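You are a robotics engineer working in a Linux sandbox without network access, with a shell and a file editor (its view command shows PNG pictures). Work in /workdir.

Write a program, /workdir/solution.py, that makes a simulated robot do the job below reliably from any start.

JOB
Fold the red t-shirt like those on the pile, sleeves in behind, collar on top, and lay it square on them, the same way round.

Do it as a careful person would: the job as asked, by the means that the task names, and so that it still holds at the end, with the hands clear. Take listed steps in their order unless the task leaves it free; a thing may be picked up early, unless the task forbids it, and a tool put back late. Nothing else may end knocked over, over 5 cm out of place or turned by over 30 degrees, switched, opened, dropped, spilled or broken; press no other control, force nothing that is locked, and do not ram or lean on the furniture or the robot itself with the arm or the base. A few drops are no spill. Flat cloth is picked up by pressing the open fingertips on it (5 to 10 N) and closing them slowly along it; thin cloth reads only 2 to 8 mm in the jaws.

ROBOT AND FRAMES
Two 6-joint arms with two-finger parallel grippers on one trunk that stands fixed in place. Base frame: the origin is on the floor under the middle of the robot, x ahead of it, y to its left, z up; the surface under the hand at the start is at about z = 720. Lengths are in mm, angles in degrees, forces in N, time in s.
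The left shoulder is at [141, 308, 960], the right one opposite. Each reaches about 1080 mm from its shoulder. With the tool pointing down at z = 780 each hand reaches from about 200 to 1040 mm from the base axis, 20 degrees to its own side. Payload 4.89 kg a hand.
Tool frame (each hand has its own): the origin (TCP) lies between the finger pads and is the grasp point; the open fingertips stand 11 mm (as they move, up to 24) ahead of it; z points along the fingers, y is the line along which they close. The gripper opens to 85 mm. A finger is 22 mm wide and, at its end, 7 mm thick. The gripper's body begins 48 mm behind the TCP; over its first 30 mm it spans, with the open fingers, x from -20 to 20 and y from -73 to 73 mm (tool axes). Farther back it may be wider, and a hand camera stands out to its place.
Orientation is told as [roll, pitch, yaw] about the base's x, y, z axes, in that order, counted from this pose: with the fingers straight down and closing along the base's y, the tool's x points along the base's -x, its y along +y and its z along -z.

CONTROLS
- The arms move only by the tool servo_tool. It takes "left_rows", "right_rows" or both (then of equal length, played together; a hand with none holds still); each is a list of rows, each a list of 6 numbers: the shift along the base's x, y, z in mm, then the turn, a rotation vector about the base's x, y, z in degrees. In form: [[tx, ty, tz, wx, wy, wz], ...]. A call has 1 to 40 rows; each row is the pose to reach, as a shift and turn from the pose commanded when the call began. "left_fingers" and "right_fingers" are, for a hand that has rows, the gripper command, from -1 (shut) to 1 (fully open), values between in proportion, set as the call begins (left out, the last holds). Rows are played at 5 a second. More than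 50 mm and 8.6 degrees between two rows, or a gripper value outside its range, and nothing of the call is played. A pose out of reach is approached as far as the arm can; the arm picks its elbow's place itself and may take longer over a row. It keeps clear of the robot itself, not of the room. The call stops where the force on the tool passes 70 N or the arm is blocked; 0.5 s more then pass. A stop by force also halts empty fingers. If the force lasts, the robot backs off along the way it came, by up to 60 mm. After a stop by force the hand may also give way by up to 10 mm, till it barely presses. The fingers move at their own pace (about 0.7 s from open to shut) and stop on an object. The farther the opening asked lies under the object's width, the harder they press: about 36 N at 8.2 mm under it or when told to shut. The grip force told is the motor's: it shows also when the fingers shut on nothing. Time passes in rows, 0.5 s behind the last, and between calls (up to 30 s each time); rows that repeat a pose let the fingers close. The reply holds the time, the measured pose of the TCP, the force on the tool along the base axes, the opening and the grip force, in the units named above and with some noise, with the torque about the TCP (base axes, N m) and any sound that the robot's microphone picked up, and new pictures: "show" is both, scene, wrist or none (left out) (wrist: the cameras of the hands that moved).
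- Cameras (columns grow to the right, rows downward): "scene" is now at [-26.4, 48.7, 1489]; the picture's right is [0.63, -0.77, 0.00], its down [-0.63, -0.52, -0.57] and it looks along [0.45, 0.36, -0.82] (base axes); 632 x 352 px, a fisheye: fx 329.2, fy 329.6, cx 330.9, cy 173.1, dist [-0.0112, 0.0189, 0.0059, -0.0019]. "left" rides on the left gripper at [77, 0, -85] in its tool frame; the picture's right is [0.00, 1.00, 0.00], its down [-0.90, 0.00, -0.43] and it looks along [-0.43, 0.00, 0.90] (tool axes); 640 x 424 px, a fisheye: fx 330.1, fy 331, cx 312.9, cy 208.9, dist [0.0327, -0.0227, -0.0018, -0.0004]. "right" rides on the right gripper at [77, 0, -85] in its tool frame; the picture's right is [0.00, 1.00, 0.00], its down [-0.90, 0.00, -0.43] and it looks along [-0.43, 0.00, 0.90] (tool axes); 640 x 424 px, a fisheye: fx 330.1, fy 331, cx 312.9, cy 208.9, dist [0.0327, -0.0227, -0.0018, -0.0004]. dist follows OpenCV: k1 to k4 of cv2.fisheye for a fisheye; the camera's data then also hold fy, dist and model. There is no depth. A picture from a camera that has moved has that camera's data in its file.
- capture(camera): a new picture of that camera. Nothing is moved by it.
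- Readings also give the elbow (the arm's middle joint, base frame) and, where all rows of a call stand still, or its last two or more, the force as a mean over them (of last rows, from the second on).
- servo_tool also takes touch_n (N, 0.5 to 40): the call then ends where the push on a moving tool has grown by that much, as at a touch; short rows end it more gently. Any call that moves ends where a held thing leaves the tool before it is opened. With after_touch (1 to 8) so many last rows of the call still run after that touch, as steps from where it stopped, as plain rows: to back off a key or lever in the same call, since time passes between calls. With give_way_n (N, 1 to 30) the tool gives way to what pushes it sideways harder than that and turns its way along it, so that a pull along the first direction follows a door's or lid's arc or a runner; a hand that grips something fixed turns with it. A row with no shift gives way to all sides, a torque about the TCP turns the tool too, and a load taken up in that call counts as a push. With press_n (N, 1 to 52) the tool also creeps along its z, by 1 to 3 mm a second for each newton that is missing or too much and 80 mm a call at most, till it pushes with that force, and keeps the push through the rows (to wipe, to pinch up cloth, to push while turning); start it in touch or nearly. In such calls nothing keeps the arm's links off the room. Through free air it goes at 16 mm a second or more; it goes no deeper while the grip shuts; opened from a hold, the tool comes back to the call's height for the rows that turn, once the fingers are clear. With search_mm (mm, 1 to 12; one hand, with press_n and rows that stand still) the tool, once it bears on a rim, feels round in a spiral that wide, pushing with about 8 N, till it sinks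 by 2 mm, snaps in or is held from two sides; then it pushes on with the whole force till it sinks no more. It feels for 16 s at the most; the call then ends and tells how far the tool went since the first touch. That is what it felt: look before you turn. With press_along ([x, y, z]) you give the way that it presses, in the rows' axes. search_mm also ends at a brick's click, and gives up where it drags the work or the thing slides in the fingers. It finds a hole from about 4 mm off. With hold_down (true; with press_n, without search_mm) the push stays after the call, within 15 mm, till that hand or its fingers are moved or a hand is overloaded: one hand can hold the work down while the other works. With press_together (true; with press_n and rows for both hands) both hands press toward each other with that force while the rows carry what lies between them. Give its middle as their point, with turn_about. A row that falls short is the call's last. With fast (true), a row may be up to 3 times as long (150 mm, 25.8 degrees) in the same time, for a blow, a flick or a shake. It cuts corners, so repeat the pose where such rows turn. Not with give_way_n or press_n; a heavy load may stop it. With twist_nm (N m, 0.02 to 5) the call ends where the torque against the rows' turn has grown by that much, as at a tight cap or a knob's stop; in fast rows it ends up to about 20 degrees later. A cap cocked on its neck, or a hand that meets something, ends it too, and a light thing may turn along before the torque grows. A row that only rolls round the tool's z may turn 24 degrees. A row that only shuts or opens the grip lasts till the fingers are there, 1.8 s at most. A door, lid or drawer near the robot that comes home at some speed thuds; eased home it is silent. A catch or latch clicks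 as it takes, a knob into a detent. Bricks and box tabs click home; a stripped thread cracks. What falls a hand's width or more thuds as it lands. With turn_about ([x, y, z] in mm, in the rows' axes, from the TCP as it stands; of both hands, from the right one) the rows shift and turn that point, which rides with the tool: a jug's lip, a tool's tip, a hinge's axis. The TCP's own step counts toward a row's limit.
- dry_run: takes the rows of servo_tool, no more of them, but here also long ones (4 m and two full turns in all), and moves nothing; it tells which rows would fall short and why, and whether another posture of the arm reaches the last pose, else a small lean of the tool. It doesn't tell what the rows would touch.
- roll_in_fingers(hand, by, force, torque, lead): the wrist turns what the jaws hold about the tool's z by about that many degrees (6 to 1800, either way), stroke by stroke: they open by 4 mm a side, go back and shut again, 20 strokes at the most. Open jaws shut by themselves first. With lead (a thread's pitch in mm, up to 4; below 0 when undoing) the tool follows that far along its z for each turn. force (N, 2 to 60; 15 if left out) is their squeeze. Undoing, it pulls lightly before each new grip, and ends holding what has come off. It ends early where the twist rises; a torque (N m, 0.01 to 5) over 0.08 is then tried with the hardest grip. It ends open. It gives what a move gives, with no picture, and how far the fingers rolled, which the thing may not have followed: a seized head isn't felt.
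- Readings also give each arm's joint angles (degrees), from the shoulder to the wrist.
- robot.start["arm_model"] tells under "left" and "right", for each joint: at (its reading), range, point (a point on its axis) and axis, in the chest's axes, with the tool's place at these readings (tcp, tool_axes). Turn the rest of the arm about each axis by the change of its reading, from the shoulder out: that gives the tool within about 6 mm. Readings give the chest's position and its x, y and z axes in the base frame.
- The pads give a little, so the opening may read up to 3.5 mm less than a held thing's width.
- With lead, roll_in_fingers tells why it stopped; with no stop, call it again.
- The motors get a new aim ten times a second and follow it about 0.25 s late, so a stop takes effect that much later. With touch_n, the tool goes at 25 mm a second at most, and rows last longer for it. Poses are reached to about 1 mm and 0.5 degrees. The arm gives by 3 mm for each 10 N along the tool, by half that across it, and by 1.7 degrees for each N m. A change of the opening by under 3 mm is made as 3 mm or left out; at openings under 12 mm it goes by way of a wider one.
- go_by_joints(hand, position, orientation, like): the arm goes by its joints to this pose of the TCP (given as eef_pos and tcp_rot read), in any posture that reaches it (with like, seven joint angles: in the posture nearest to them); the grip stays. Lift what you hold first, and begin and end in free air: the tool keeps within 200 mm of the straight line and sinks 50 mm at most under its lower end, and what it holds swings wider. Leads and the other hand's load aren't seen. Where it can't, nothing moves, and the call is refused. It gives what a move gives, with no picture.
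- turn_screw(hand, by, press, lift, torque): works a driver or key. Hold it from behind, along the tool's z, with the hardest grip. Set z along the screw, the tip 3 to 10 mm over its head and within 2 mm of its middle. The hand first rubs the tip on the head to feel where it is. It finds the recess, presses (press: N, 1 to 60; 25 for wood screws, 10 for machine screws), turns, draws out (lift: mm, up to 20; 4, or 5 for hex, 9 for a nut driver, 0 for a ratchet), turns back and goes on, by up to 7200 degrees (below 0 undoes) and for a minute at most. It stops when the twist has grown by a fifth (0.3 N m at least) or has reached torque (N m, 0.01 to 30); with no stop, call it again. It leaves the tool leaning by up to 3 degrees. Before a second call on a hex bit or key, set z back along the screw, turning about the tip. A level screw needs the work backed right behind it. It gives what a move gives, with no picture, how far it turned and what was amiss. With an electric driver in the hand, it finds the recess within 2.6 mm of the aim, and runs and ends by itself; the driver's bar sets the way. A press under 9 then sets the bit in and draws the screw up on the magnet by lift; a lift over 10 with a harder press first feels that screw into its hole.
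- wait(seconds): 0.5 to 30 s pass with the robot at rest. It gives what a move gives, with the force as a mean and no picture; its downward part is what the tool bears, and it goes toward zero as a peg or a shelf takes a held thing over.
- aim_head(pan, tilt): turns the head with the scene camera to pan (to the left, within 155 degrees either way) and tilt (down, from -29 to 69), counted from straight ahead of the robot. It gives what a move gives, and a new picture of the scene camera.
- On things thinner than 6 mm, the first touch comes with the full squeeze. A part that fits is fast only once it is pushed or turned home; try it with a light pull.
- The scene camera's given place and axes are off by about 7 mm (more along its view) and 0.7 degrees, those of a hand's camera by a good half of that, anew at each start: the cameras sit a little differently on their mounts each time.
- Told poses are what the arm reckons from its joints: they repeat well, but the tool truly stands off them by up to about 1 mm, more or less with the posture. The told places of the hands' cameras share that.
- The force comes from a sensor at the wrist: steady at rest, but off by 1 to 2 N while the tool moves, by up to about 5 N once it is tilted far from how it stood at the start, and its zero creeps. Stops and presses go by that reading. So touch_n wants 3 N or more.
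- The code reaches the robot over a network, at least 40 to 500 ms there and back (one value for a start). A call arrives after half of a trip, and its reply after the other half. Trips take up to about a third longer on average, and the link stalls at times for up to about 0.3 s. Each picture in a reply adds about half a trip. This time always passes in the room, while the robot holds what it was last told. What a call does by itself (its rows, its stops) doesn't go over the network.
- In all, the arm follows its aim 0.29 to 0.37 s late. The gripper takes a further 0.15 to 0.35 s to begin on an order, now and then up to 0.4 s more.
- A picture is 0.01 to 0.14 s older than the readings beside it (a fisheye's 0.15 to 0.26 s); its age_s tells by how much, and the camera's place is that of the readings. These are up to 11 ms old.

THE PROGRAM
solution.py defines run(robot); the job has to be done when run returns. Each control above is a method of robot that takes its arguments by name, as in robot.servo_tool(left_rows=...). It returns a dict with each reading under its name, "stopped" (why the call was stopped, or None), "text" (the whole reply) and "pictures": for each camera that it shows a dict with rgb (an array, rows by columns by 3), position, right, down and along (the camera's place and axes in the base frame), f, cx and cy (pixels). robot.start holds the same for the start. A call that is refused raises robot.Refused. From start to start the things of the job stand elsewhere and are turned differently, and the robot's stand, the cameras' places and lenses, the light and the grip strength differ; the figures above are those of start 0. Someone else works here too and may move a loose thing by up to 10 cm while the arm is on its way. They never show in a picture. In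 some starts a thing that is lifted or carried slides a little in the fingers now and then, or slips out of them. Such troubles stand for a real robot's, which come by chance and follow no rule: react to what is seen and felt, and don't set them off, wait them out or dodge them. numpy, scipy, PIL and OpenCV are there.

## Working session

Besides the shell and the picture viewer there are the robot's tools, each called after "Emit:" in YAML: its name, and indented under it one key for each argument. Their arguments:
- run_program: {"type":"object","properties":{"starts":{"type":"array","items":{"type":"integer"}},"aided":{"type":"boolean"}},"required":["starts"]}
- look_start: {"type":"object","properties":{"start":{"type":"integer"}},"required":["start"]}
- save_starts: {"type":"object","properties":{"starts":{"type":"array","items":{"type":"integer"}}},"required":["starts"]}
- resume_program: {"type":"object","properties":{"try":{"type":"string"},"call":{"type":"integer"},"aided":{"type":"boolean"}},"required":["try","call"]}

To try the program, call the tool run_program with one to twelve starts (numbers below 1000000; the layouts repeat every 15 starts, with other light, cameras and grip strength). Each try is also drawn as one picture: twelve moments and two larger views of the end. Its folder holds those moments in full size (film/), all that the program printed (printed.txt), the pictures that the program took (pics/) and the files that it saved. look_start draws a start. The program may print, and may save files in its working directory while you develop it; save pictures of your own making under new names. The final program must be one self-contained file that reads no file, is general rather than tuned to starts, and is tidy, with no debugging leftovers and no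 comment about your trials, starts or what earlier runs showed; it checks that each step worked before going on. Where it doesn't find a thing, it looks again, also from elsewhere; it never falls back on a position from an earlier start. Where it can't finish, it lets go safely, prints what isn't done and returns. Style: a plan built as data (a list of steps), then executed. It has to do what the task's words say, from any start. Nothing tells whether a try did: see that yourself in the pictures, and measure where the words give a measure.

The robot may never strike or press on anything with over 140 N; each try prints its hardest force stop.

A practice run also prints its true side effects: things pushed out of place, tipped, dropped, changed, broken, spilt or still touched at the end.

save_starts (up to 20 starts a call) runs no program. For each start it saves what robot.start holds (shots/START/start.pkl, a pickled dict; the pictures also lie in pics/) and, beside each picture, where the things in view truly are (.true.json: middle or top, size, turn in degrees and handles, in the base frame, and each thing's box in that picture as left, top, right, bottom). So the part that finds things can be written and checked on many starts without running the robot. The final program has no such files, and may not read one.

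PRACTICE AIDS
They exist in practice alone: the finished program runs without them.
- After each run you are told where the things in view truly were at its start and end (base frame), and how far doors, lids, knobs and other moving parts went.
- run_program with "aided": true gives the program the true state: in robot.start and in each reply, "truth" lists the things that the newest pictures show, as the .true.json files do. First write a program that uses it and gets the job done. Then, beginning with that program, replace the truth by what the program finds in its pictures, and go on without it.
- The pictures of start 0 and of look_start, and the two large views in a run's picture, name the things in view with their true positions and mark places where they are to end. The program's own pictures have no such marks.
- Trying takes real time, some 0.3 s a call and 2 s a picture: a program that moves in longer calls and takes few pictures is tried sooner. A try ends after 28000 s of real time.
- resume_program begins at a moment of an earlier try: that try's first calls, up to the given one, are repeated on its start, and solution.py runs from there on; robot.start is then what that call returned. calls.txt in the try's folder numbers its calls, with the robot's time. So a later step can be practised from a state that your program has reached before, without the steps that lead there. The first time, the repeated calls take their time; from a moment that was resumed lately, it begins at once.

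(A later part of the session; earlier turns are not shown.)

View /workdir/view/a.png

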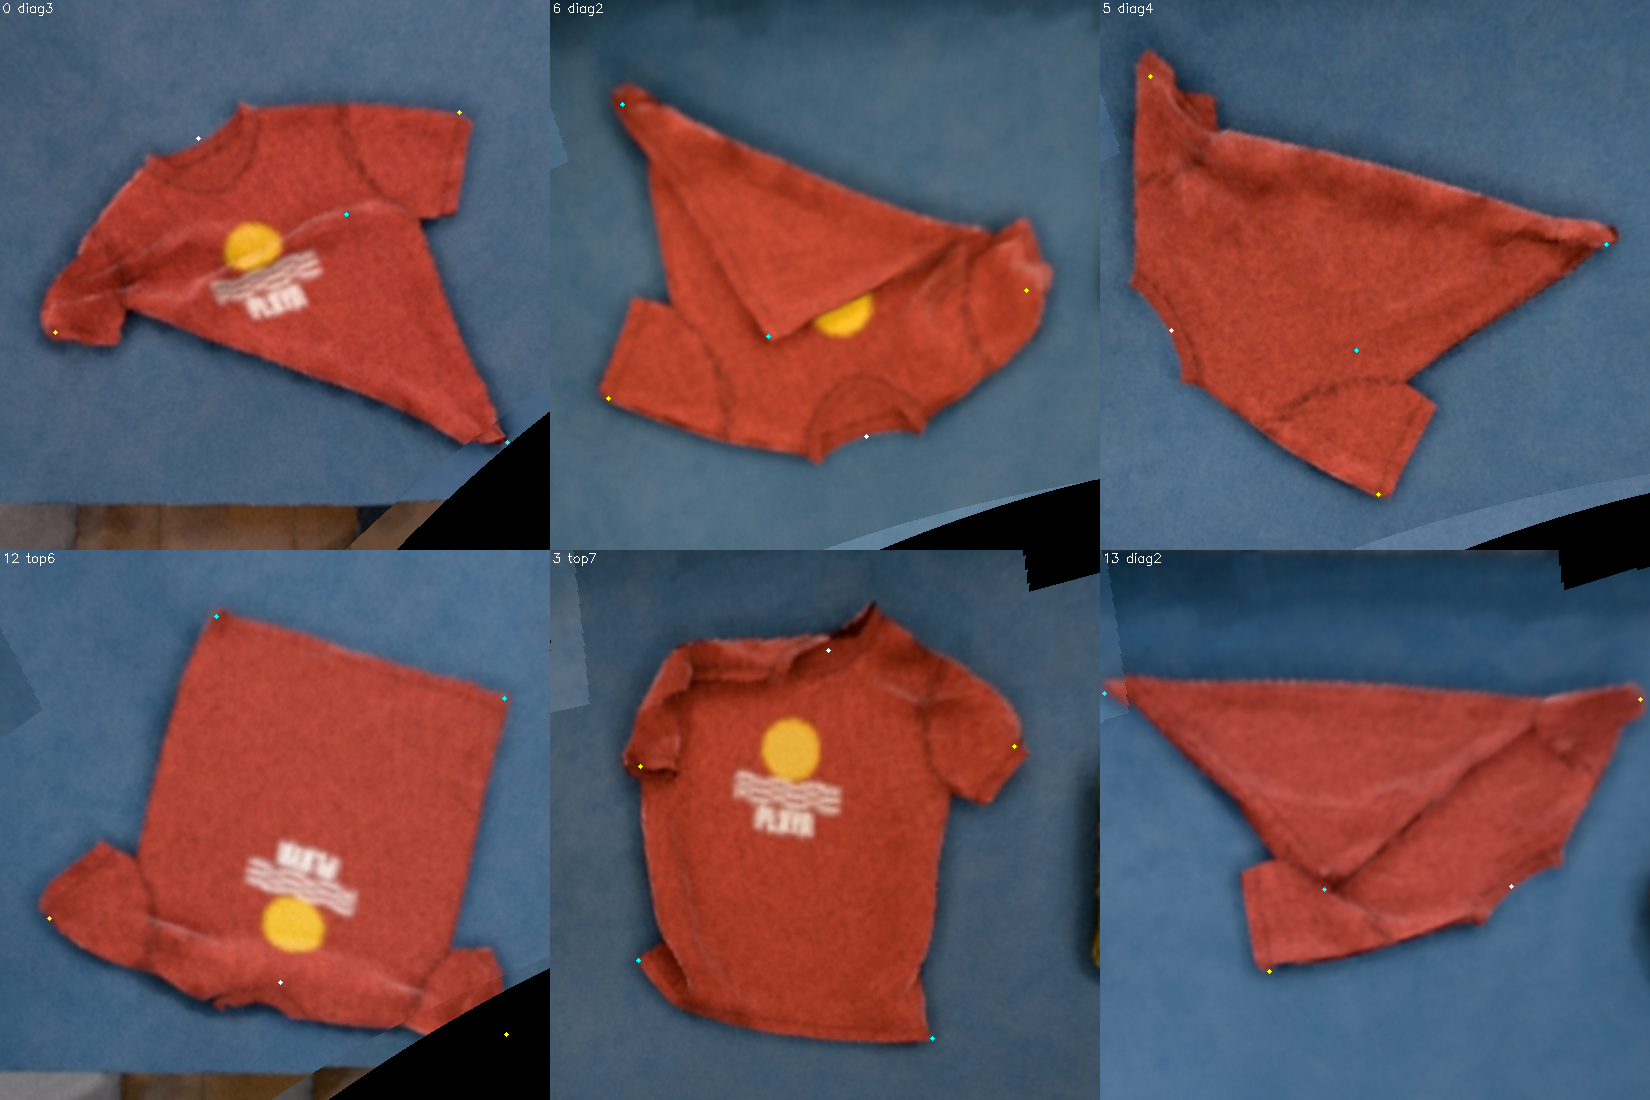

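```bash
cd /workdir && ls -R src dev && wc -l src/*.py dev/*.py && cat src/10_head.py src/20_arm.py
```

```text
dev:
base.py
cam.py
e1.py
e2.py
e3.py
mock.py
mont.py
obs.py
rec.py
sheet.py
t1.py
v1.py
v2.py
v3.py
v4.py

src:
10_head.py
20_arm.py
30_motion.py
40_vision.py
50_eyes.py
   93 src/10_head.py
  113 src/20_arm.py
  108 src/30_motion.py
  119 src/40_vision.py
   80 src/50_eyes.py
   64 dev/base.py
   31 dev/cam.py
   13 dev/e1.py
   43 dev/e2.py
  154 dev/e3.py
   66 dev/mock.py
   15 dev/mont.py
   24 dev/obs.py
   29 dev/rec.py
   13 dev/sheet.py
   17 dev/t1.py
   19 dev/v1.py
   10 dev/v2.py
   14 dev/v3.py
   10 dev/v4.py
 1035 total
"""Fold a crumpled red t-shirt and lay it square on the pile of folded ones.

Lengths are in mm and angles in degrees, in the robot's base frame. A hand's pose is
[x, y, z, yaw, lean x, lean y]: the lean is how far, and which way, the fingers point off the vertical.
"""
import itertools

import cv2
import numpy as np
from scipy import ndimage, optimize
from scipy.spatial import cKDTree
from scipy.spatial.transform import Rotation

HANDS = ("left", "right")
TABLE = 720.0            # about the height of the work surface
WALL_TOP = 1100.0        # whatever stands round the mat is taken to be this high
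PLATE_FRONT = 170.0      # the plate that carries the arms ends here ...
PLATE_SIDE = 580.0       # ... and here,
PLATE_TOP = 800.0        # and is this high
LOOK_Z = 1220.0          # the hands look down from this height
HOVER_Z = 850.0          # and travel no lower than this
OPEN = 85.0


class Trouble(Exception):
    """A step did not work out."""


# ---------------------------------------------------------------- geometry

def norm(v):
    return np.linalg.norm(v, axis=-1)


def unit(v):
    v = np.asarray(v, float)
    return v / (norm(v)[..., None] + 1e-9)


def heading(angle):
    a = np.radians(angle)
    return np.stack([np.cos(a), np.sin(a)], -1)


def bearing(v):
    v = np.asarray(v)
    return np.degrees(np.arctan2(v[..., 1], v[..., 0]))


def left_of(v):
    v = np.asarray(v)
    return np.stack([-v[..., 1], v[..., 0]], -1)


def dot(a, b):
    return (np.asarray(a) * b).sum(-1)


def wrap(angle, period=360.0):
    return (angle + period / 2) % period - period / 2


def pose(xy, z, yaw, lean=(0.0, 0.0)):
    """A pose, or an array of them if any argument is an array."""
    xy, lean = np.asarray(xy, float), np.asarray(lean, float)
    return np.stack(np.broadcast_arrays(xy[..., 0], xy[..., 1], z, yaw, lean[..., 0], lean[..., 1]), -1)


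def raised(p, z):
    return pose(p[..., :2], z, p[..., 3], p[..., 4:])


def tool_axes(p):
    """The tool's x, y and z at a pose, as the columns of a matrix."""
    q = np.reshape(p, (-1, 6))
    lean = Rotation.from_rotvec(np.c_[q[:, 5], -q[:, 4], np.zeros(len(q))], degrees=True)
    turn = lean * Rotation.from_euler("z", q[:, 3:4], degrees=True)
    return (turn.as_matrix() * [-1, 1, -1]).reshape(np.shape(p)[:-1] + (3, 3))


def pose_from_reading(position, angles, yaw_near):
    turn = Rotation.from_euler("xyz", angles, degrees=True)
    down = turn.apply([0, 0, -1])
    lean = unit(down[:2]) * np.degrees(np.arccos(np.clip(-down[2], -1, 1)))
    upright = Rotation.from_rotvec([lean[1], -lean[0], 0], degrees=True).inv() * turn
    yaw = bearing(upright.apply([1, 0, 0]))
    return pose(position[:2], position[2], yaw_near + wrap(yaw - yaw_near), lean)


def fingertip_reach(opening):
    """How far the fingertips stand ahead of the TCP."""
    return 24.0 - 13.0 * (opening / OPEN) ** 2


# ---------------------------------------------------------------- arms

class Arm:
    """Where an arm's parts are for a given hand pose, in the elbow-up posture."""

    HAND_BALLS = np.array([[0, 0, 0, 22], [0, 38, -55, 32], [0, -38, -55, 32], [0, 0, -110, 45],
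                           [77, 0, -95, 35], [0, 0, -175, 45], [0, 0, -255, 55]], float)
    RADII = np.r_[HAND_BALLS[:, 3], 58, 58, 48, 48, 55, 70]

    def __init__(self, model, chest):
        at = np.array(model["point"], float)
        self.base = at[0] + chest
        self.side = np.sign(at[0, 1])
        axis = np.array(model["axis"][1], float)
        self.offset = abs((at[5] - at[0]) @ axis)
        in_plane = at - np.outer(at @ axis, axis)
        self.upper, self.fore = norm(in_plane[3] - in_plane[1]), norm(in_plane[4] - in_plane[3])
        self.wrist = norm(at[6] - at[5]) / np.sqrt(2)
        self.tool = self.wrist + norm(np.array(model["tcp"]) - at[6])

    def azimuth(self, xy):
        """The direction of the arm's plane with the wrist over this place."""
        v = np.asarray(xy) - self.base[:2]
        return bearing(v) + self.side * np.degrees(np.arcsin(self.offset / np.maximum(norm(v), self.offset)))

    def balls(self, p):
        """The middles of balls that cover hand and forearm, and the room left before the arm's limits."""
        axes = tool_axes(p)
        hand = p[..., None, :3] + self.HAND_BALLS[:, :3] @ np.swapaxes(axes, -1, -2)
        along = axes[..., 2]
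        knuckle = p[..., :3] - self.tool * along
        azimuth = self.azimuth(knuckle[..., :2])
        flat = np.zeros(azimuth.shape + (1,))
        out = np.concatenate([heading(azimuth), flat], -1)
        across = np.concatenate([heading(azimuth + 90), flat], -1)
        link = unit(np.cross(along, across))
        inner = knuckle - self.wrist * link
        outer = inner + self.side * self.offset * across
        u, h = dot(outer - self.base, out), outer[..., 2] - self.base[2]
        span = np.hypot(u, h)
        rise = np.arctan2(h, u) + np.arccos(np.clip((self.upper ** 2 + span ** 2 - self.fore ** 2)
                                                    / (2 * self.upper * span + 1e-9), -1, 1))
        elbow = self.base + self.upper * (out * np.cos(rise)[..., None] + np.sin(rise)[..., None] * [0, 0, 1])
        arm = np.stack([inner, outer] + [outer + (elbow - outer) * s for s in (0.25, 0.5, 0.75, 1.0)], -2)
        roll = np.degrees(np.arctan2(dot(np.cross(link, axes[..., 0]), along), -dot(link, axes[..., 0])))
        rough = p[..., 3] - azimuth
        roll = rough + wrap(roll - rough)
        room = np.minimum.reduce([self.upper + self.fore - 15 - span, span - 150, u - 90, 3 * (168 - abs(roll)),
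                                  3 * (68 - np.degrees(np.arcsin(np.minimum(abs(dot(along, across)), 1))))])
        return np.concatenate([hand, arm], -2), room

    def leaning_to_reach(self, p):
        """The pose with the fingers leaning outward as far as it takes to bring it within reach."""
        p = np.array(p, float)
        outward = unit(p[..., :2] - self.base[:2])
        for _ in range(18):
            _, room = self.balls(p)
            short = (room < 12) & (norm(p[..., :2] - self.base[:2]) > 450) & (norm(p[..., 4:]) < 60)
            if not short.any():
                break
            p[..., 4:] += 4 * outward * short[..., None]
        return p


class Room:
    """The mat, what stands round it and the pile on it: how much room they leave for hands and cloth."""

    def __init__(self, arms):
        self.arms = arms
        self.normals, self.limits = np.zeros((0, 2)), np.zeros(0)
        self.middle = np.array([600.0, 0.0])
        self.pile = None

    def set_mat(self, corners):
        self.middle = corners.mean(0)
        self.normals = unit((corners + np.roll(corners, 1, 0)) / 2 - self.middle)
        self.limits = dot(self.normals, corners)

    def for_cloth(self, xy):
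        """The distance from a place to the nearest thing that cloth should not lie on."""
        room = np.minimum((self.limits - xy @ self.normals.T).min(-1), xy[..., 0] - PLATE_FRONT)
        return room if self.pile is None else np.minimum(room, self.pile.distance(xy))

    def _round_arm(self, balls):
        walls = self.limits > 0
        above = balls[..., 2] - WALL_TOP
        inside = (self.limits[walls] - balls[..., :2] @ self.normals[walls].T).min(-1, initial=1e3)
        plate = np.maximum.reduce([balls[..., 0] - PLATE_FRONT, abs(balls[..., 1]) - PLATE_SIDE,
                                   balls[..., 2] - PLATE_TOP])
        room = (np.minimum(np.maximum(inside, above), plate) - Arm.RADII)[..., :10].min(-1)
        table = (balls[..., 1:, 2] - Arm.RADII[1:]).min(-1) - TABLE
        return np.minimum(room, 4 * table)

    def for_hands(self, poses):
        """The least room that these hands' poses leave, to the arms' limits, the walls and each other."""
        found = [self.arms[hand].balls(p) for hand, p in poses.items()]
        room = np.inf
        for balls, reach in found:
            room = np.minimum(room, np.minimum(reach, self._round_arm(balls)))
        if len(found) == 2:
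            gaps = norm(found[0][0][..., :, None, :] - found[1][0][..., None, :, :]) - Arm.RADII[:, None] - Arm.RADII
            room = np.minimum(room, gaps.min((-1, -2)) - 10)
        return room

    def places(self, step=40.0, turn=15.0):
        """Places on the free part of the mat, each with every direction."""
        ticks = np.arange(-640.0, 641.0, step)
        xy = self.middle + np.stack(np.meshgrid(ticks, ticks), -1).reshape(-1, 2)
        xy = xy[self.for_cloth(xy) > 100]
        angles = np.arange(-180.0, 180.0, turn)
        return np.repeat(xy, len(angles), 0), np.tile(angles, len(xy))
```

```bash
cd /workdir && cat src/30_motion.py src/40_vision.py
```

```text
# ---------------------------------------------------------------- motion

class Hands:
    """Moves the two hands through poses and keeps their latest readings."""

    def __init__(self, robot):
        self.robot, self.reading = robot, robot.start
        chest = np.array(robot.start["chest position"], float)
        self.arms = {hand: Arm(robot.start["arm_model"][hand], chest) for hand in HANDS}
        self.room = Room(self.arms)
        self.at = {hand: self.measured(hand) for hand in HANDS}

    def measured(self, hand):
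        joints = self.reading[hand + "_joint angles"]
        return pose_from_reading(self.reading[hand + "_eef_pos"], self.reading[hand + "_tcp_rot"],
                                 self.arms[hand].side * (joints[6] - joints[0]))

    def opening(self, hand):
        return self.reading[hand + "_gripper_width"]

    def force(self, hand):
        return np.array(self.reading[hand + "_force"])

    def rows(self, paths, speed, spin=42.0):
        """Poses at five a second along the paths, which have equally many waypoints."""
        ways = {hand: np.vstack([self.at[hand], path]) for hand, path in paths.items()}
        legs = np.stack([np.diff(way, axis=0) for way in ways.values()])
        turns = np.hypot(legs[..., 3], norm(legs[..., 4:]))
        times = np.maximum(norm(legs[..., :3]) / speed, turns / spin).max(0) * 5
        times = np.r_[0, np.cumsum(np.where(times < 0.01, 1.0, times))]
        ticks = np.linspace(0, times[-1], int(np.ceil(times[-1] - 1e-6)) + 1)[1:]
        return {hand: np.stack([np.interp(ticks, times, part) for part in way.T], -1) for hand, way in ways.items()}

    def move(self, paths, speed=240.0, spin=42.0, grips=None, show=None, **options):
        """Move along waypoints. Tells whether the move went to its end."""
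        return self.play(self.rows(paths, speed, spin), grips, show, **options)

    def play(self, rows, grips=None, show=None, **options):
        count, first = len(next(iter(rows.values()))), 0
        while first < count:
            turned = np.max([abs(way[first:first + 40, 3] - self.at[hand][3]) for hand, way in rows.items()], 0)
            last = first + int(np.sum(np.maximum.accumulate(turned) < 160))
            call = dict(options, show=show) if show and last == count else dict(options)
            for hand, way in rows.items():
                part, origin = way[first:last], self.at[hand]
                turn = Rotation.from_matrix(tool_axes(part) @ tool_axes(origin).T).as_rotvec(degrees=True)
                call[hand + "_rows"] = np.c_[part[:, :3] - origin[:3], turn].round(3).tolist()
            for hand, opening in (grips or {}).items():
                call[hand + "_fingers"] = 2 * opening / OPEN - 1
            self.reading, grips = self.robot.servo_tool(**call), None
            astray = False
            for hand, way in rows.items():
                off = self.measured(hand) - way[last - 1]
                lost = norm(off[:3]) > 15 or norm(off[3:]) > 5
                pressed = "press_n" in options
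                self.at[hand] = self.measured(hand) if lost or pressed or self.reading["stopped"] else way[last - 1]
                astray |= lost and not pressed
            if astray or self.reading["stopped"]:
                return False
            first = last
        return True

    def grip(self, grips, **options):
        self.move({hand: [self.at[hand]] for hand in grips}, grips=grips, **options)

    def rest_pose(self, hand):
        arm = self.arms[hand]
        azimuth = bearing(self.room.middle - arm.base[:2]) + 45 * arm.side
        return pose(arm.base[:2] + 430 * heading(azimuth), LOOK_Z, azimuth)

    def swing(self, hand, start, goal, floor):
        """Waypoints from one pose to another: up to the floor, round the arm's base and down."""
        arm = self.arms[hand]
        ends = [raised(p, max(p[2], floor)) for p in (start, goal)]
        share = np.linspace(0, 1, 7)
        way = ends[0] + np.outer(share, ends[1] - ends[0])
        radial = np.array([p[:2] - arm.base[:2] for p in ends])
        way[:, :2] = arm.base[:2] + (np.interp(share, (0, 1), norm(radial))[:, None]
                                     * heading(np.interp(share, (0, 1), bearing(radial))))
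        way[1:-1] = arm.leaning_to_reach(way[1:-1])
        return np.vstack([way, goal])

    def travel(self, goals, grips=None, show=None):
        """Bring empty hands to poses, by the first of several routes that keeps them clear."""
        rest = {hand: self.rest_pose(hand) for hand in HANDS}
        routes = [[goals]]
        if len(goals) == 2:
            routes += [[{hand: goals[hand]} for hand in order] for order in (HANDS, HANDS[::-1])]
            routes += [[{b: rest[b]}, {a: goals[a]}, {b: goals[b]}] for a, b in (HANDS, HANDS[::-1])]
        routes += [[rest, goals]]
        best = None
        for route, floor in itertools.product(routes, (HOVER_Z, 1000.0)):
            at, legs, room = dict(self.at), [], np.inf
            for stage in route:
                legs.append({hand: self.swing(hand, at[hand], goal, floor) for hand, goal in stage.items()})
                room = min(room, self.room.for_hands({**at, **legs[-1]})[:-1].min())
                at.update(stage)
            if best is None or room > best[0] + 3:
                best = room, legs
            if room > 5:
                break
        for leg in best[1]:
            opening = {hand: width for hand, width in (grips or {}).items() if hand in leg}
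            if not self.move(leg, speed=400, spin=80, grips=opening, show=show if leg is best[1][-1] else None,
                             fast=True):
                raise Trouble("an arm did not get where it was sent")


# ---------------------------------------------------------------- pictures

def box_corners(x, y, z):
    return np.array(list(itertools.product(x, y, z)), float)


class Picture:
    """A fisheye picture and the camera that took it."""

    GRIPPER = [box_corners((-14, 14), (s * 37, s * 58), (-30, 16)) for s in (1, -1)] \
        + [box_corners((-20, 20), (s * 28, s * 76), (-60, -20)) for s in (1, -1)] \
        + [box_corners((-22, 22), (-80, 80), (-80, -52))]

    def __init__(self, data, hand_pose=None):
        self.rgb = np.asarray(data["rgb"])
        self.origin = np.array(data["position"], float)
        self.axes = np.array([data["right"], data["down"], data["along"]], float)
        self.focal = np.array([data["f"], data.get("fy", data["f"])])
        self.centre = np.array([data["cx"], data["cy"]])
        self.dist = np.r_[np.array(data.get("dist", np.zeros(4)))[::-1], 1.0]
        self.clear = np.zeros(self.rgb.shape[:2], np.uint8)
        cv2.circle(self.clear, tuple(self.centre.astype(int)), int(self.focal[0]), 1, -1)
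        self.clear[[0, -1]] = self.clear[:, [0, -1]] = 0
        if hand_pose is not None:
            for box in self.GRIPPER:
                shadow = self.project(hand_pose[:3] + box @ tool_axes(hand_pose).T)
                cv2.fillConvexPoly(self.clear, cv2.convexHull(shadow.astype(np.int32)), 0)

    def _bent(self, angle):
        return angle * np.polyval(self.dist, angle ** 2)

    def project(self, points):
        v = (points - self.origin) @ self.axes.T
        radius = norm(v[..., :2]) + 1e-9
        angle = np.minimum(np.arctan2(radius, v[..., 2]), 1.45)
        return self.centre + self.focal * v[..., :2] * (self._bent(angle) / radius)[..., None]

    def rays(self, pixels):
        q = (pixels - self.centre) / self.focal
        angle = bent = norm(q)
        for _ in range(6):
            angle = angle + bent - self._bent(angle)
        return np.concatenate([unit(q) * np.sin(angle)[..., None], np.cos(angle)[..., None]], -1) @ self.axes

    def on_plane(self, pixels, z):
        rays = self.rays(pixels)
        return self.origin[:2] + rays[..., :2] * ((z - self.origin[2]) / rays[..., 2:])


class TopView:
    """Pictures laid out on a level plane, rows along x and columns along y; earlier pictures lie on top."""

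    def __init__(self, pictures, middle, half, z, cell):
        self.cell, self.origin = cell, np.asarray(middle, float) - half
        ticks = np.arange(0, 2 * half, cell)
        points = np.stack(np.meshgrid(ticks + self.origin[0], ticks + self.origin[1], [z], indexing="ij"), -1)[:, :, 0]
        self.rgb = np.zeros(points.shape, np.uint8)
        self.seen = np.zeros(points.shape[:2], bool)
        for picture in pictures:
            pixels = picture.project(points).astype(np.float32)
            fresh = (cv2.remap(picture.clear, pixels, None, cv2.INTER_NEAREST) > 0) & ~self.seen
            self.rgb[fresh] = cv2.remap(picture.rgb, pixels, None, cv2.INTER_LINEAR)[fresh]
            self.seen |= fresh

    def place(self, cells):
        return self.origin + self.cell * np.asarray(cells, float)

    def cells(self, places):
        return (np.asarray(places) - self.origin) / self.cell

    def points(self, mask):
        return self.place(np.argwhere(mask))

    def sample(self, values, places):
        cells = np.moveaxis(self.cells(places), -1, 0)
        return ndimage.map_coordinates(values, cells, output=float, order=1, mode="nearest")

    def outline(self, mask, step=4.0):
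        """Evenly spaced points round a mask, counter-clockwise from above."""
        contours, _ = cv2.findContours(mask.astype(np.uint8), cv2.RETR_EXTERNAL, cv2.CHAIN_APPROX_NONE)
        ring = self.place(max(contours, key=len)[:, 0, ::-1])
        ring = ndimage.gaussian_filter1d(ring, 1.5, axis=0, mode="wrap")
        if dot(left_of(ring), np.roll(ring, -1, 0)).sum() < 0:
            ring = ring[::-1]
        return resampled(np.vstack([ring, ring[:1]]), step)[:-1]


def resampled(line, step):
    length = np.r_[0, np.cumsum(norm(np.diff(line, axis=0)))]
    ticks = np.linspace(0, length[-1], max(int(round(length[-1] / step)), 1) + 1)
    return np.stack([np.interp(ticks, length, part) for part in line.T], -1)


def hue_saturation_value(rgb):
    return np.moveaxis(cv2.cvtColor(cv2.GaussianBlur(rgb.astype(np.float32) / 255, (0, 0), 0.8),
                                    cv2.COLOR_RGB2HSV), -1, 0)


def is_red(rgb):
    hue, saturation, value = hue_saturation_value(rgb)
    return (abs(wrap(hue + 3)) < 19) & (saturation > 0.28) & (value > 0.08)


def is_mat(rgb):
    hue, saturation, value = hue_saturation_value(rgb)
    return (abs(hue - 216) < 19) & (saturation > 0.27) & (value > 0.1)


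def largest_patch(mask, cleaning=1):
    labels, count = ndimage.label(ndimage.binary_opening(mask, iterations=cleaning))
    if count == 0:
        return labels > 0
    return labels == 1 + np.argmax(np.bincount(labels.ravel())[1:])


def rectangle_round(points):
    return cv2.boxPoints(cv2.minAreaRect(points.astype(np.float32))).astype(float)
```

```bash
cd /workdir && cat src/50_eyes.py dev/e3.py dev/rec.py
```

```text
# ---------------------------------------------------------------- looking

class Rectangle:
    """A level rectangle; its length runs along `forward`."""

    def __init__(self, middle, forward, length, width, top):
        self.middle, self.forward, self.length, self.width, self.top = middle, forward, length, width, top

    def local(self, xy):
        return np.stack([dot(xy - self.middle, self.forward), dot(xy - self.middle, left_of(self.forward))], -1)

    def at(self, along, across=0.0):
        return self.middle + np.multiply.outer(along, self.forward) + np.multiply.outer(across, left_of(self.forward))

    def distance(self, xy):
        outside = abs(self.local(xy)) - [self.length / 2, self.width / 2]
        return norm(np.maximum(outside, 0)) + np.minimum(outside.max(-1), 0)


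class Eyes:
    """Takes pictures with the hands' cameras."""

    def __init__(self, hands):
        self.hands, self.room = hands, hands.room
        start = hands.reading["pictures"]
        self.mount = {hand: (start[hand]["position"] - hands.at[hand][:3]) @ tool_axes(hands.at[hand])
                      for hand in HANDS}
        self.error = {hand: np.zeros(2) for hand in HANDS}

    def picture(self, hand):
        at = self.hands.at[hand]
        picture = Picture(self.hands.robot.capture(camera=hand)["pictures"][hand], at)
        picture.origin[:2] -= self.error[hand] @ [heading(at[3]), heading(at[3] + 90)]
        return picture

    def pose_with_camera_at(self, hand, xy, z, yaw, lean=(0.0, 0.0)):
        p = pose(xy, z, yaw, lean)
        p[:2] -= (tool_axes(p) @ self.mount[hand])[:2]
        return p

    def within_reach(self, hand, xy):
        base = self.hands.arms[hand].base[:2]
        return base + unit(xy - base) * np.clip(norm(xy - base), 300, 580)

    def look_pose(self, hand, target, forward, aside=0.0, z=LOOK_Z):
        """A pose that has the target in the middle of the part of the picture that the fingers leave free."""
        height = z + 85 - TABLE
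        camera = self.within_reach(hand, target - 0.26 * height * forward + aside * left_of(forward))
        slant = unit(target - camera) * np.degrees(np.arctan2(norm(target - camera), height))
        p = self.pose_with_camera_at(hand, camera, z, bearing(forward), slant - 14.5 * forward)
        return self.hands.arms[hand].leaning_to_reach(p)

    def look(self, target):
        """A picture of a place from either hand; the one from more nearly above comes first."""
        forward = unit(target)
        for apart in (130, 170, 220, 300):
            goals = {hand: self.look_pose(hand, target, forward, apart * self.hands.arms[hand].side) for hand in HANDS}
            if self.room.for_hands(goals) > 5:
                break
        self.hands.travel(goals, grips=dict.fromkeys(HANDS, OPEN))
        return sorted(map(self.picture, HANDS), key=lambda picture: norm(picture.origin[:2] - target))

    def calibrate(self, hand, landmark):
        """Find by how much a camera misplaces things: turned about itself, it has to see the shirt stay put."""
        camera = self.within_reach(hand, landmark - 170 * unit(landmark - self.hands.arms[hand].base[:2]))
        yaws = bearing(landmark - camera) + np.array([-45.0, 45.0])
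        other = HANDS[hand == "left"]
        found = []
        for yaw in yaws:
            self.hands.travel({hand: self.pose_with_camera_at(hand, camera, LOOK_Z, yaw),
                               other: self.hands.rest_pose(other)})
            view = TopView([self.picture(hand)], landmark, 300, TABLE, 1.5)
            found.append(view.points(largest_patch(is_red(view.rgb))))
        if min(map(len, found)) > 1000 and abs(len(found[0]) / len(found[1]) - 1) < 0.04:
            turns = [np.array([heading(yaw), heading(yaw + 90)]).T for yaw in yaws]
            error = np.linalg.solve(turns[0] - turns[1], found[0].mean(0) - found[1].mean(0))
            if norm(error) < 20:
                self.error[hand] += error


def other(hand): return HANDS[hand == "left"]

class Job:
    def __init__(s, robot):
        s.robot=robot; s.hands=Hands(robot); s.room=s.hands.room; s.arms=s.hands.arms; s.eyes=Eyes(s.hands)
        s.floor=dict.fromkeys(HANDS,TABLE)
    def survey(s):
        start=s.robot.start
        pics=[Picture(start['pictures'][h],s.hands.at[h]) for h in HANDS]+[Picture(start['pictures']['scene'])]
        v=TopView(pics,(600,0),800,TABLE,4.0)
        s.shirt=v.points(largest_patch(is_red(v.rgb))).mean(0)
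        s.room.middle=s.shirt
        s.hands.move({h:[s.arms[h].leaning_to_reach(raised(s.hands.at[h],1150))] for h in HANDS})
        s.hands.travel({h:s.hands.rest_pose(h) for h in HANDS})
        pics=[s.eyes.picture(h) for h in HANDS]
        back={h:s.hands.rest_pose(h) for h in HANDS}
        for p in back.values(): p[4:]=-35*heading(p[3]); p[2]-=60
        s.hands.travel(back); pics+=[s.eyes.picture(h) for h in HANDS]
        pics=s.eyes.look(s.shirt)+pics
        mat=0
        for p in pics:
            v=TopView([p],s.shirt,1000,TABLE,4.0); mat=mat|is_mat(v.rgb)
        mat[:max(0,int(v.cells((150,0))[0]))]=0
        corners=rectangle_round(v.points(largest_patch(mat>0,3))); s.room.set_mat(corners); log('mat',corners.round().tolist())
        for h in HANDS: s.eyes.calibrate(h,s.shirt)
        log('cal',s.eyes.error)
        t=[t for t in s.robot.capture(camera='right')['truth']+start['truth'] if 'teal' in t['name']][0]
        s.room.pile=Rectangle(np.array(t['centre'][:2]),heading(t['yaw']+90),229,189,762)
    def observe(s,tag):
        s.robot.tag=tag
        for _ in range(2):
            pics=s.eyes.look(s.shirt)
            v=TopView(pics,s.shirt,480,TABLE+3,2.0)
            m=ndimage.binary_fill_holes(largest_patch(is_red(v.rgb)))
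            P=v.points(m); c=(P.min(0)+P.max(0))/2; moved=norm(c-s.shirt); s.shirt=c
            if moved<70: break
        s.view,s.mask,s.ring=v,m,v.outline(m)
        log('obs',tag,c.round(),'area',len(P)*4,s.robot.truth)
        pickle.dump((tag,s.robot.n,[vars(p) for p in pics],s.robot.truth),s.obs); s.obs.flush()
    def tip(s,direction,inset=18):
        tip=s.ring[np.argmax(s.ring@direction)]; return s.inset(tip,inset)
    def inset(s,tip,inset):
        P=s.view.points(s.mask); out=unit(tip-P[norm(P-tip)<45].mean(0))
        return tip-inset*out,out
    def pinch_poses(s,hand,xy,yaw):
        az=s.arms[hand].azimuth(xy); y=az+wrap(yaw-az,180)
        return [pose(xy,TABLE+24,q) for q in (y,y-180*np.sign(y-az))]
    def pinch(s,poses,width,thin):
        H=s.hands; s.robot.tag+='>'
        goals={h:raised(poses[h],800) if h in poses else H.rest_pose(h) for h in HANDS}
        H.travel(goals,grips=dict.fromkeys(poses,width))
        low={h:raised(p,TABLE+fingertip_reach(width)+(1.0 if thin else -4)) for h,p in poses.items()}
        if thin: H.move({h:[raised(p,p[2]+10),p,p] for h,p in low.items()},speed=100)
        else:
            H.move({h:[raised(p,p[2]+32)] for h,p in low.items()})
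            for h,p in low.items(): H.move({h:[p]},speed=25,touch_n=6)
        H.grip(dict.fromkeys(poses,0.0))
    def let_go(s,hands,d,width=45):
        H=s.hands; sweep=np.r_[40*d,0,0,0,0]
        H.move({h:[H.at[h]]*4+[H.at[h]+sweep,raised(H.at[h]+sweep,HOVER_Z)] for h in hands},grips=dict.fromkeys(hands,width),speed=160)
    def lay_out(s,xy,out,prefer=None):
        H,room=s.hands,s.room
        end,ang=room.places(); d=heading(ang); best=None
        cloth=np.min([room.for_cloth(end-k*d)-m for k,m in ((0,60),(150,120),(300,140),(450,120),(580,50))],0)
        ok=cloth>-30; end,ang,d,cloth=end[ok],ang[ok],d[ok],cloth[ok]
        for h in HANDS:
            arm=s.arms[h]
            for p in s.pinch_poses(h,xy,bearing(out)):
                r0=room.for_hands({h:p})
                yaw=arm.azimuth(end); yaw=yaw+wrap(ang-yaw,180)
                e=pose(end,TABLE+32,yaw); st=arm.leaning_to_reach(pose(end-540*d,TABLE+540,yaw))
                both=np.minimum.reduce([room.for_hands({k:pose(q,TABLE+24,s.arms[k].azimuth(q))}) for k,q in ((h,end),(other(h),end-430*d))])
                score=np.minimum.reduce([np.minimum(cloth,40),np.minimum(both,40),np.minimum(room.for_hands({h:e}),40),np.minimum(room.for_hands({h:st})+30,40),np.full(len(end),min(r0,40))])-0.02*norm(end-540*d-xy)-0.03*abs(yaw-p[3])-0.1*norm(st[:,4:])
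                i=np.argmax(score)
                if best is None or score[i]>best[0]: best=score[i],h,p,st[i],e[i],d[i]
        sc,h,p,st,e,d=best; log('lay_out',round(sc),h,p.round(),st.round(),e.round())
        s.pinch({h:p},45,False)
        a=H.at[h]; low=e+np.r_[-70*d,18,0,0,0]
        up=H.swing(h,raised(a,900),st,0); mid=s.arms[h].leaning_to_reach(st+np.outer(np.linspace(0,1,5)[1:],low-st))
        H.move({h:np.vstack([up,st,st,mid,e])})
        s.let_go([h],d); s.shirt=e[:2]-220*d; return d
    def spread(s,pts,yaws,width,thin,flip=None,span=470,depth=380,shake=False):
        H,room=s.hands,s.room; best=None
        for order in ((0,1),(1,0)):
            for pl,pr in itertools.product(*[s.pinch_poses(h,pts[i],yaws[i]) for h,i in zip(HANDS,order)]):
                poses={'left':pl,'right':pr}; u0=bearing(pl[:2]-pr[:2])
                r=min(room.for_hands(poses),40)-0.1*abs(u0-90)-0.03*sum(abs(p[3]-u0+90) for p in (pl,pr))
                if best is None or r>best[0]: best=r,poses,u0
        r,poses,u0=best; log('spread pinch room',round(r),poses)
        if room.for_hands(poses)<-8: return False
        mid0=(poses['left'][:2]+poses['right'][:2])/2; gap=norm(poses['left'][:2]-poses['right'][:2])
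        trailing=np.sign(dot(s.view.points(s.mask).mean(0)-mid0,heading(u0-90)))
        end,ang=room.places(); ok=(ang>10)&(ang<170); end,ang=end[ok],ang[ok]; best=None
        run=depth+70
        for sg in ((1,-1) if flip is None else (trailing*(1 if flip else -1),)):
            u=heading(ang); d=sg*heading(ang-90)
            cloth=np.min([room.for_cloth(end-k*d+m*u) for k in (0,depth/2,depth) for m in (-230,0,230)]+[room.for_cloth(end-run*d+m*u) for m in(-150,0,150)],0)
            ok=cloth>-40; E,A,u,d,cloth=end[ok],ang[ok],u[ok],d[ok],cloth[ok]
            def pair(c,z,w,lean=False):
                q={h:pose(c+s.arms[h].side*u*w/2,z,poses[h][3]+A-u0) for h in HANDS}
                return {h:s.arms[h].leaning_to_reach(p) for h,p in q.items()} if lean else q
            st=pair(E-run*d,TABLE+depth+60,min(gap,span),True)
            sc=np.minimum.reduce([np.minimum(cloth,40),np.minimum(room.for_hands(pair(E+40*d,TABLE+24,span)),40),np.minimum(room.for_hands(st)+30,40),np.minimum(room.for_hands(pair(E-run*d,TABLE+depth+60,span,True))+30,40)])-0.05*abs(A-90)-0.01*norm(E-run*d-mid0)-0.1*norm(st['right'][:,4:])-0.1*norm(st['left'][:,4:])
            i=np.argmax(sc)
            if best is None or sc[i]>best[0]: best=sc[i],E[i],A[i],d[i]
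        sc,E,A,d=best; log('spread',round(sc),E,A,d,'gap',gap)
        def pair(c,z,w,a=A): return {h:s.arms[h].leaning_to_reach(pose(c+s.arms[h].side*heading(a)*w/2,z,poses[h][3]+a-u0)) for h in HANDS}
        def path(*q): return {h:[p[h] for p in q] for h in HANDS}
        s.pinch(poses,width,thin)
        S=E-run*d; top=TABLE+depth+60; w=gap-10
        H.move(path(pair(mid0,850,w,u0),*[pair(mid0+(S-mid0)*k,850+(top-850)*min(1,1.4*k),w,u0+(A-u0)*k) for k in (.25,.5,.75,1)]))
        H.move({h:[H.at[h]+np.r_[s.arms[h].side*heading(A)*(span+50-w)/2,0,0,0,0]] for h in HANDS},speed=50,touch_n=3.5)
        w=norm(H.at['left'][:2]-H.at['right'][:2])-14; log('stretched',w)
        if shake:
            hi,lo=pair(S,top+50,w),pair(S,top-30,w)
            H.move(path(pair(S,top,w),*[hi,hi,lo,lo]*2,hi,hi,pair(S,top,w)),speed=700,fast=True,show='scene')
        low=E-60*d
        H.move(path(pair(S,top,w),*[pair(S+(low-S)*k,top+(TABLE+50-top)*k,w) for k in (.25,.5,.75,1)],pair(E,TABLE+29,w)),speed=220)
        s.let_go(HANDS,d); s.shirt=E-d*depth/2.3; return True

def run(robot):
    robot=Rec(robot); J=Job(robot); J.obs=open('obs.pkl','wb'); H=J.hands
    k=int(robot.start['truth'][0]['centre'][0]+robot.start['truth'][0]['centre'][1])
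    J.survey(); robot.aim_head(pan=float(bearing(J.shirt)),tilt=40)
    H.travel({'left':pose((550,150),1000,0),'right':pose((550,-150),1000,0)})
    for yaw in (0,80):
        log(robot.dry_run(left_rows=[[0,-10*i,0,0,0,yaw*min(1,i/5)] for i in range(1,15)],right_rows=[[0,10*i,0,0,0,-yaw*min(1,i/5)] for i in range(1,15)]).get('text'))
    J.observe('heap')
    c=J.view.points(J.mask).mean(0); tip=J.ring[np.argmax(norm(J.ring-c))]
    d=J.lay_out(*J.inset(tip,20)); J.observe('one1')
    state='ends0'; n=0; sh=0
    while robot.t<250 and sh<2:
        n+=1; T=robot.truth; S=np.array(T['own_corners'])[2:,:2]; N=np.array(T['neck'][:2])
        near=[J.ring[np.argmin(norm(J.ring-q))] for q in S]; off=[norm(a-q) for a,q in zip(near,S)]
        log('policy',state,off,norm(S[0]-S[1]))
        if state=='ends0':
            d=J.lay_out(*J.tip(-d)); state='ends'; J.observe(f'one{n}'); continue
        if max(off)<35 and norm(S[0]-S[1])>170 and state!='ends':
            if T['lies_open']>.8 and state=='top':
                out=unit(left_of(S[0]-S[1])); out*=np.sign(dot(out,N-np.array(T['centre'][:2]))); u=unit(S[0]-S[1]); pts=[]
                for sg in (1,-1):
                    r=J.ring[abs((J.ring-N)@u-sg*105)<4]; pts.append(r[np.argmax(r@out)]-15*out)
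                ok=J.spread(pts,[bearing(u)]*2,35,True,flip=True,span=230,depth=420,shake=k%2==0); sh+=1
            else:
                q=[J.inset(a,18) for a in near]
                ok=J.spread([a for a,_ in q],[bearing(o)+90 for _,o in q],40,False,depth=420,span=400,shake=k%2==0)
            if ok: state='top'; J.observe(f'top{n}'); continue
        if state=='ends':
            q=[J.tip(d),J.tip(-d)]
            if J.spread([a for a,_ in q],[bearing(o) for _,o in q],45,False): state='diag'; J.observe(f'diag{n}'); continue
        i=int(np.argmin(off)) if max(off)>=35 else int(np.argmax(norm(S-np.array(T['centre'][:2]))))
        d=J.lay_out(*J.inset(near[i],18)); state='ends'; J.observe(f'one{n}')
    print('done',robot.t,robot.truth['lies_open'])

# ======== practice only
import pickle, time, sys, traceback
_log=open('log.txt','w')
def log(*a): print(*a,file=_log,flush=True)
class Rec:
    def __init__(s,robot):
        s._r=robot; s.start=robot.start; s.Refused=robot.Refused; s.tag='start'; s.t0=time.time(); s.n=0; s.truth=None; s.t=robot.start.get('t')
        s.f=open('shots.pkl','wb'); s.keep('start',robot.start)
    def keep(s,name,res):
        if res.get('truth'):
            for t in res['truth']:
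                if 'red' in t['name']: s.truth=t
        if res.get('pictures'): pickle.dump((s.n,s.tag,res),s.f); s.f.flush()
    def __getattr__(s,name):
        def call(**k):
            res=getattr(s._r,name)(**k)
            if name=='dry_run': return res
            s.n+=1; s.keep(name,res); s.t=res.get('t',s.t)
            if 'left_eef_pos' in res:
                o=' '.join(f'{a}={round(v,2) if isinstance(v,float) else v}' for a,v in k.items() if 'rows' not in a)
                f=lambda v:' '.join(f'{x:.0f}' for x in v)
                log(f"#{s.n} [{time.time()-s.t0:.0f}] t={res['t']} {s.tag} n={max([len(v) for a,v in k.items() if 'rows' in a] or [0])} {o} {'STOP '+res['stopped'][11:75] if res['stopped'] else ''}",
                    *[f"|{h[0]} {f(res[h+'_eef_pos'][:2])} {res[h+'_eef_pos'][2]} r {f(res[h+'_tcp_rot'])} F {f(res[h+'_force'])} w{res[h+'_gripper_width']}" for h in HANDS if h+'_rows' in k])
                extra=[l for l in res['text'].split('\n') if not l.startswith(('t:','left_','right_','chest','head','stopped'))]
                if extra: log('     ',' / '.join(extra)[:300])
            else: log(f'#{s.n} {s.tag} {name} {k}')
            return res
        return call
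```

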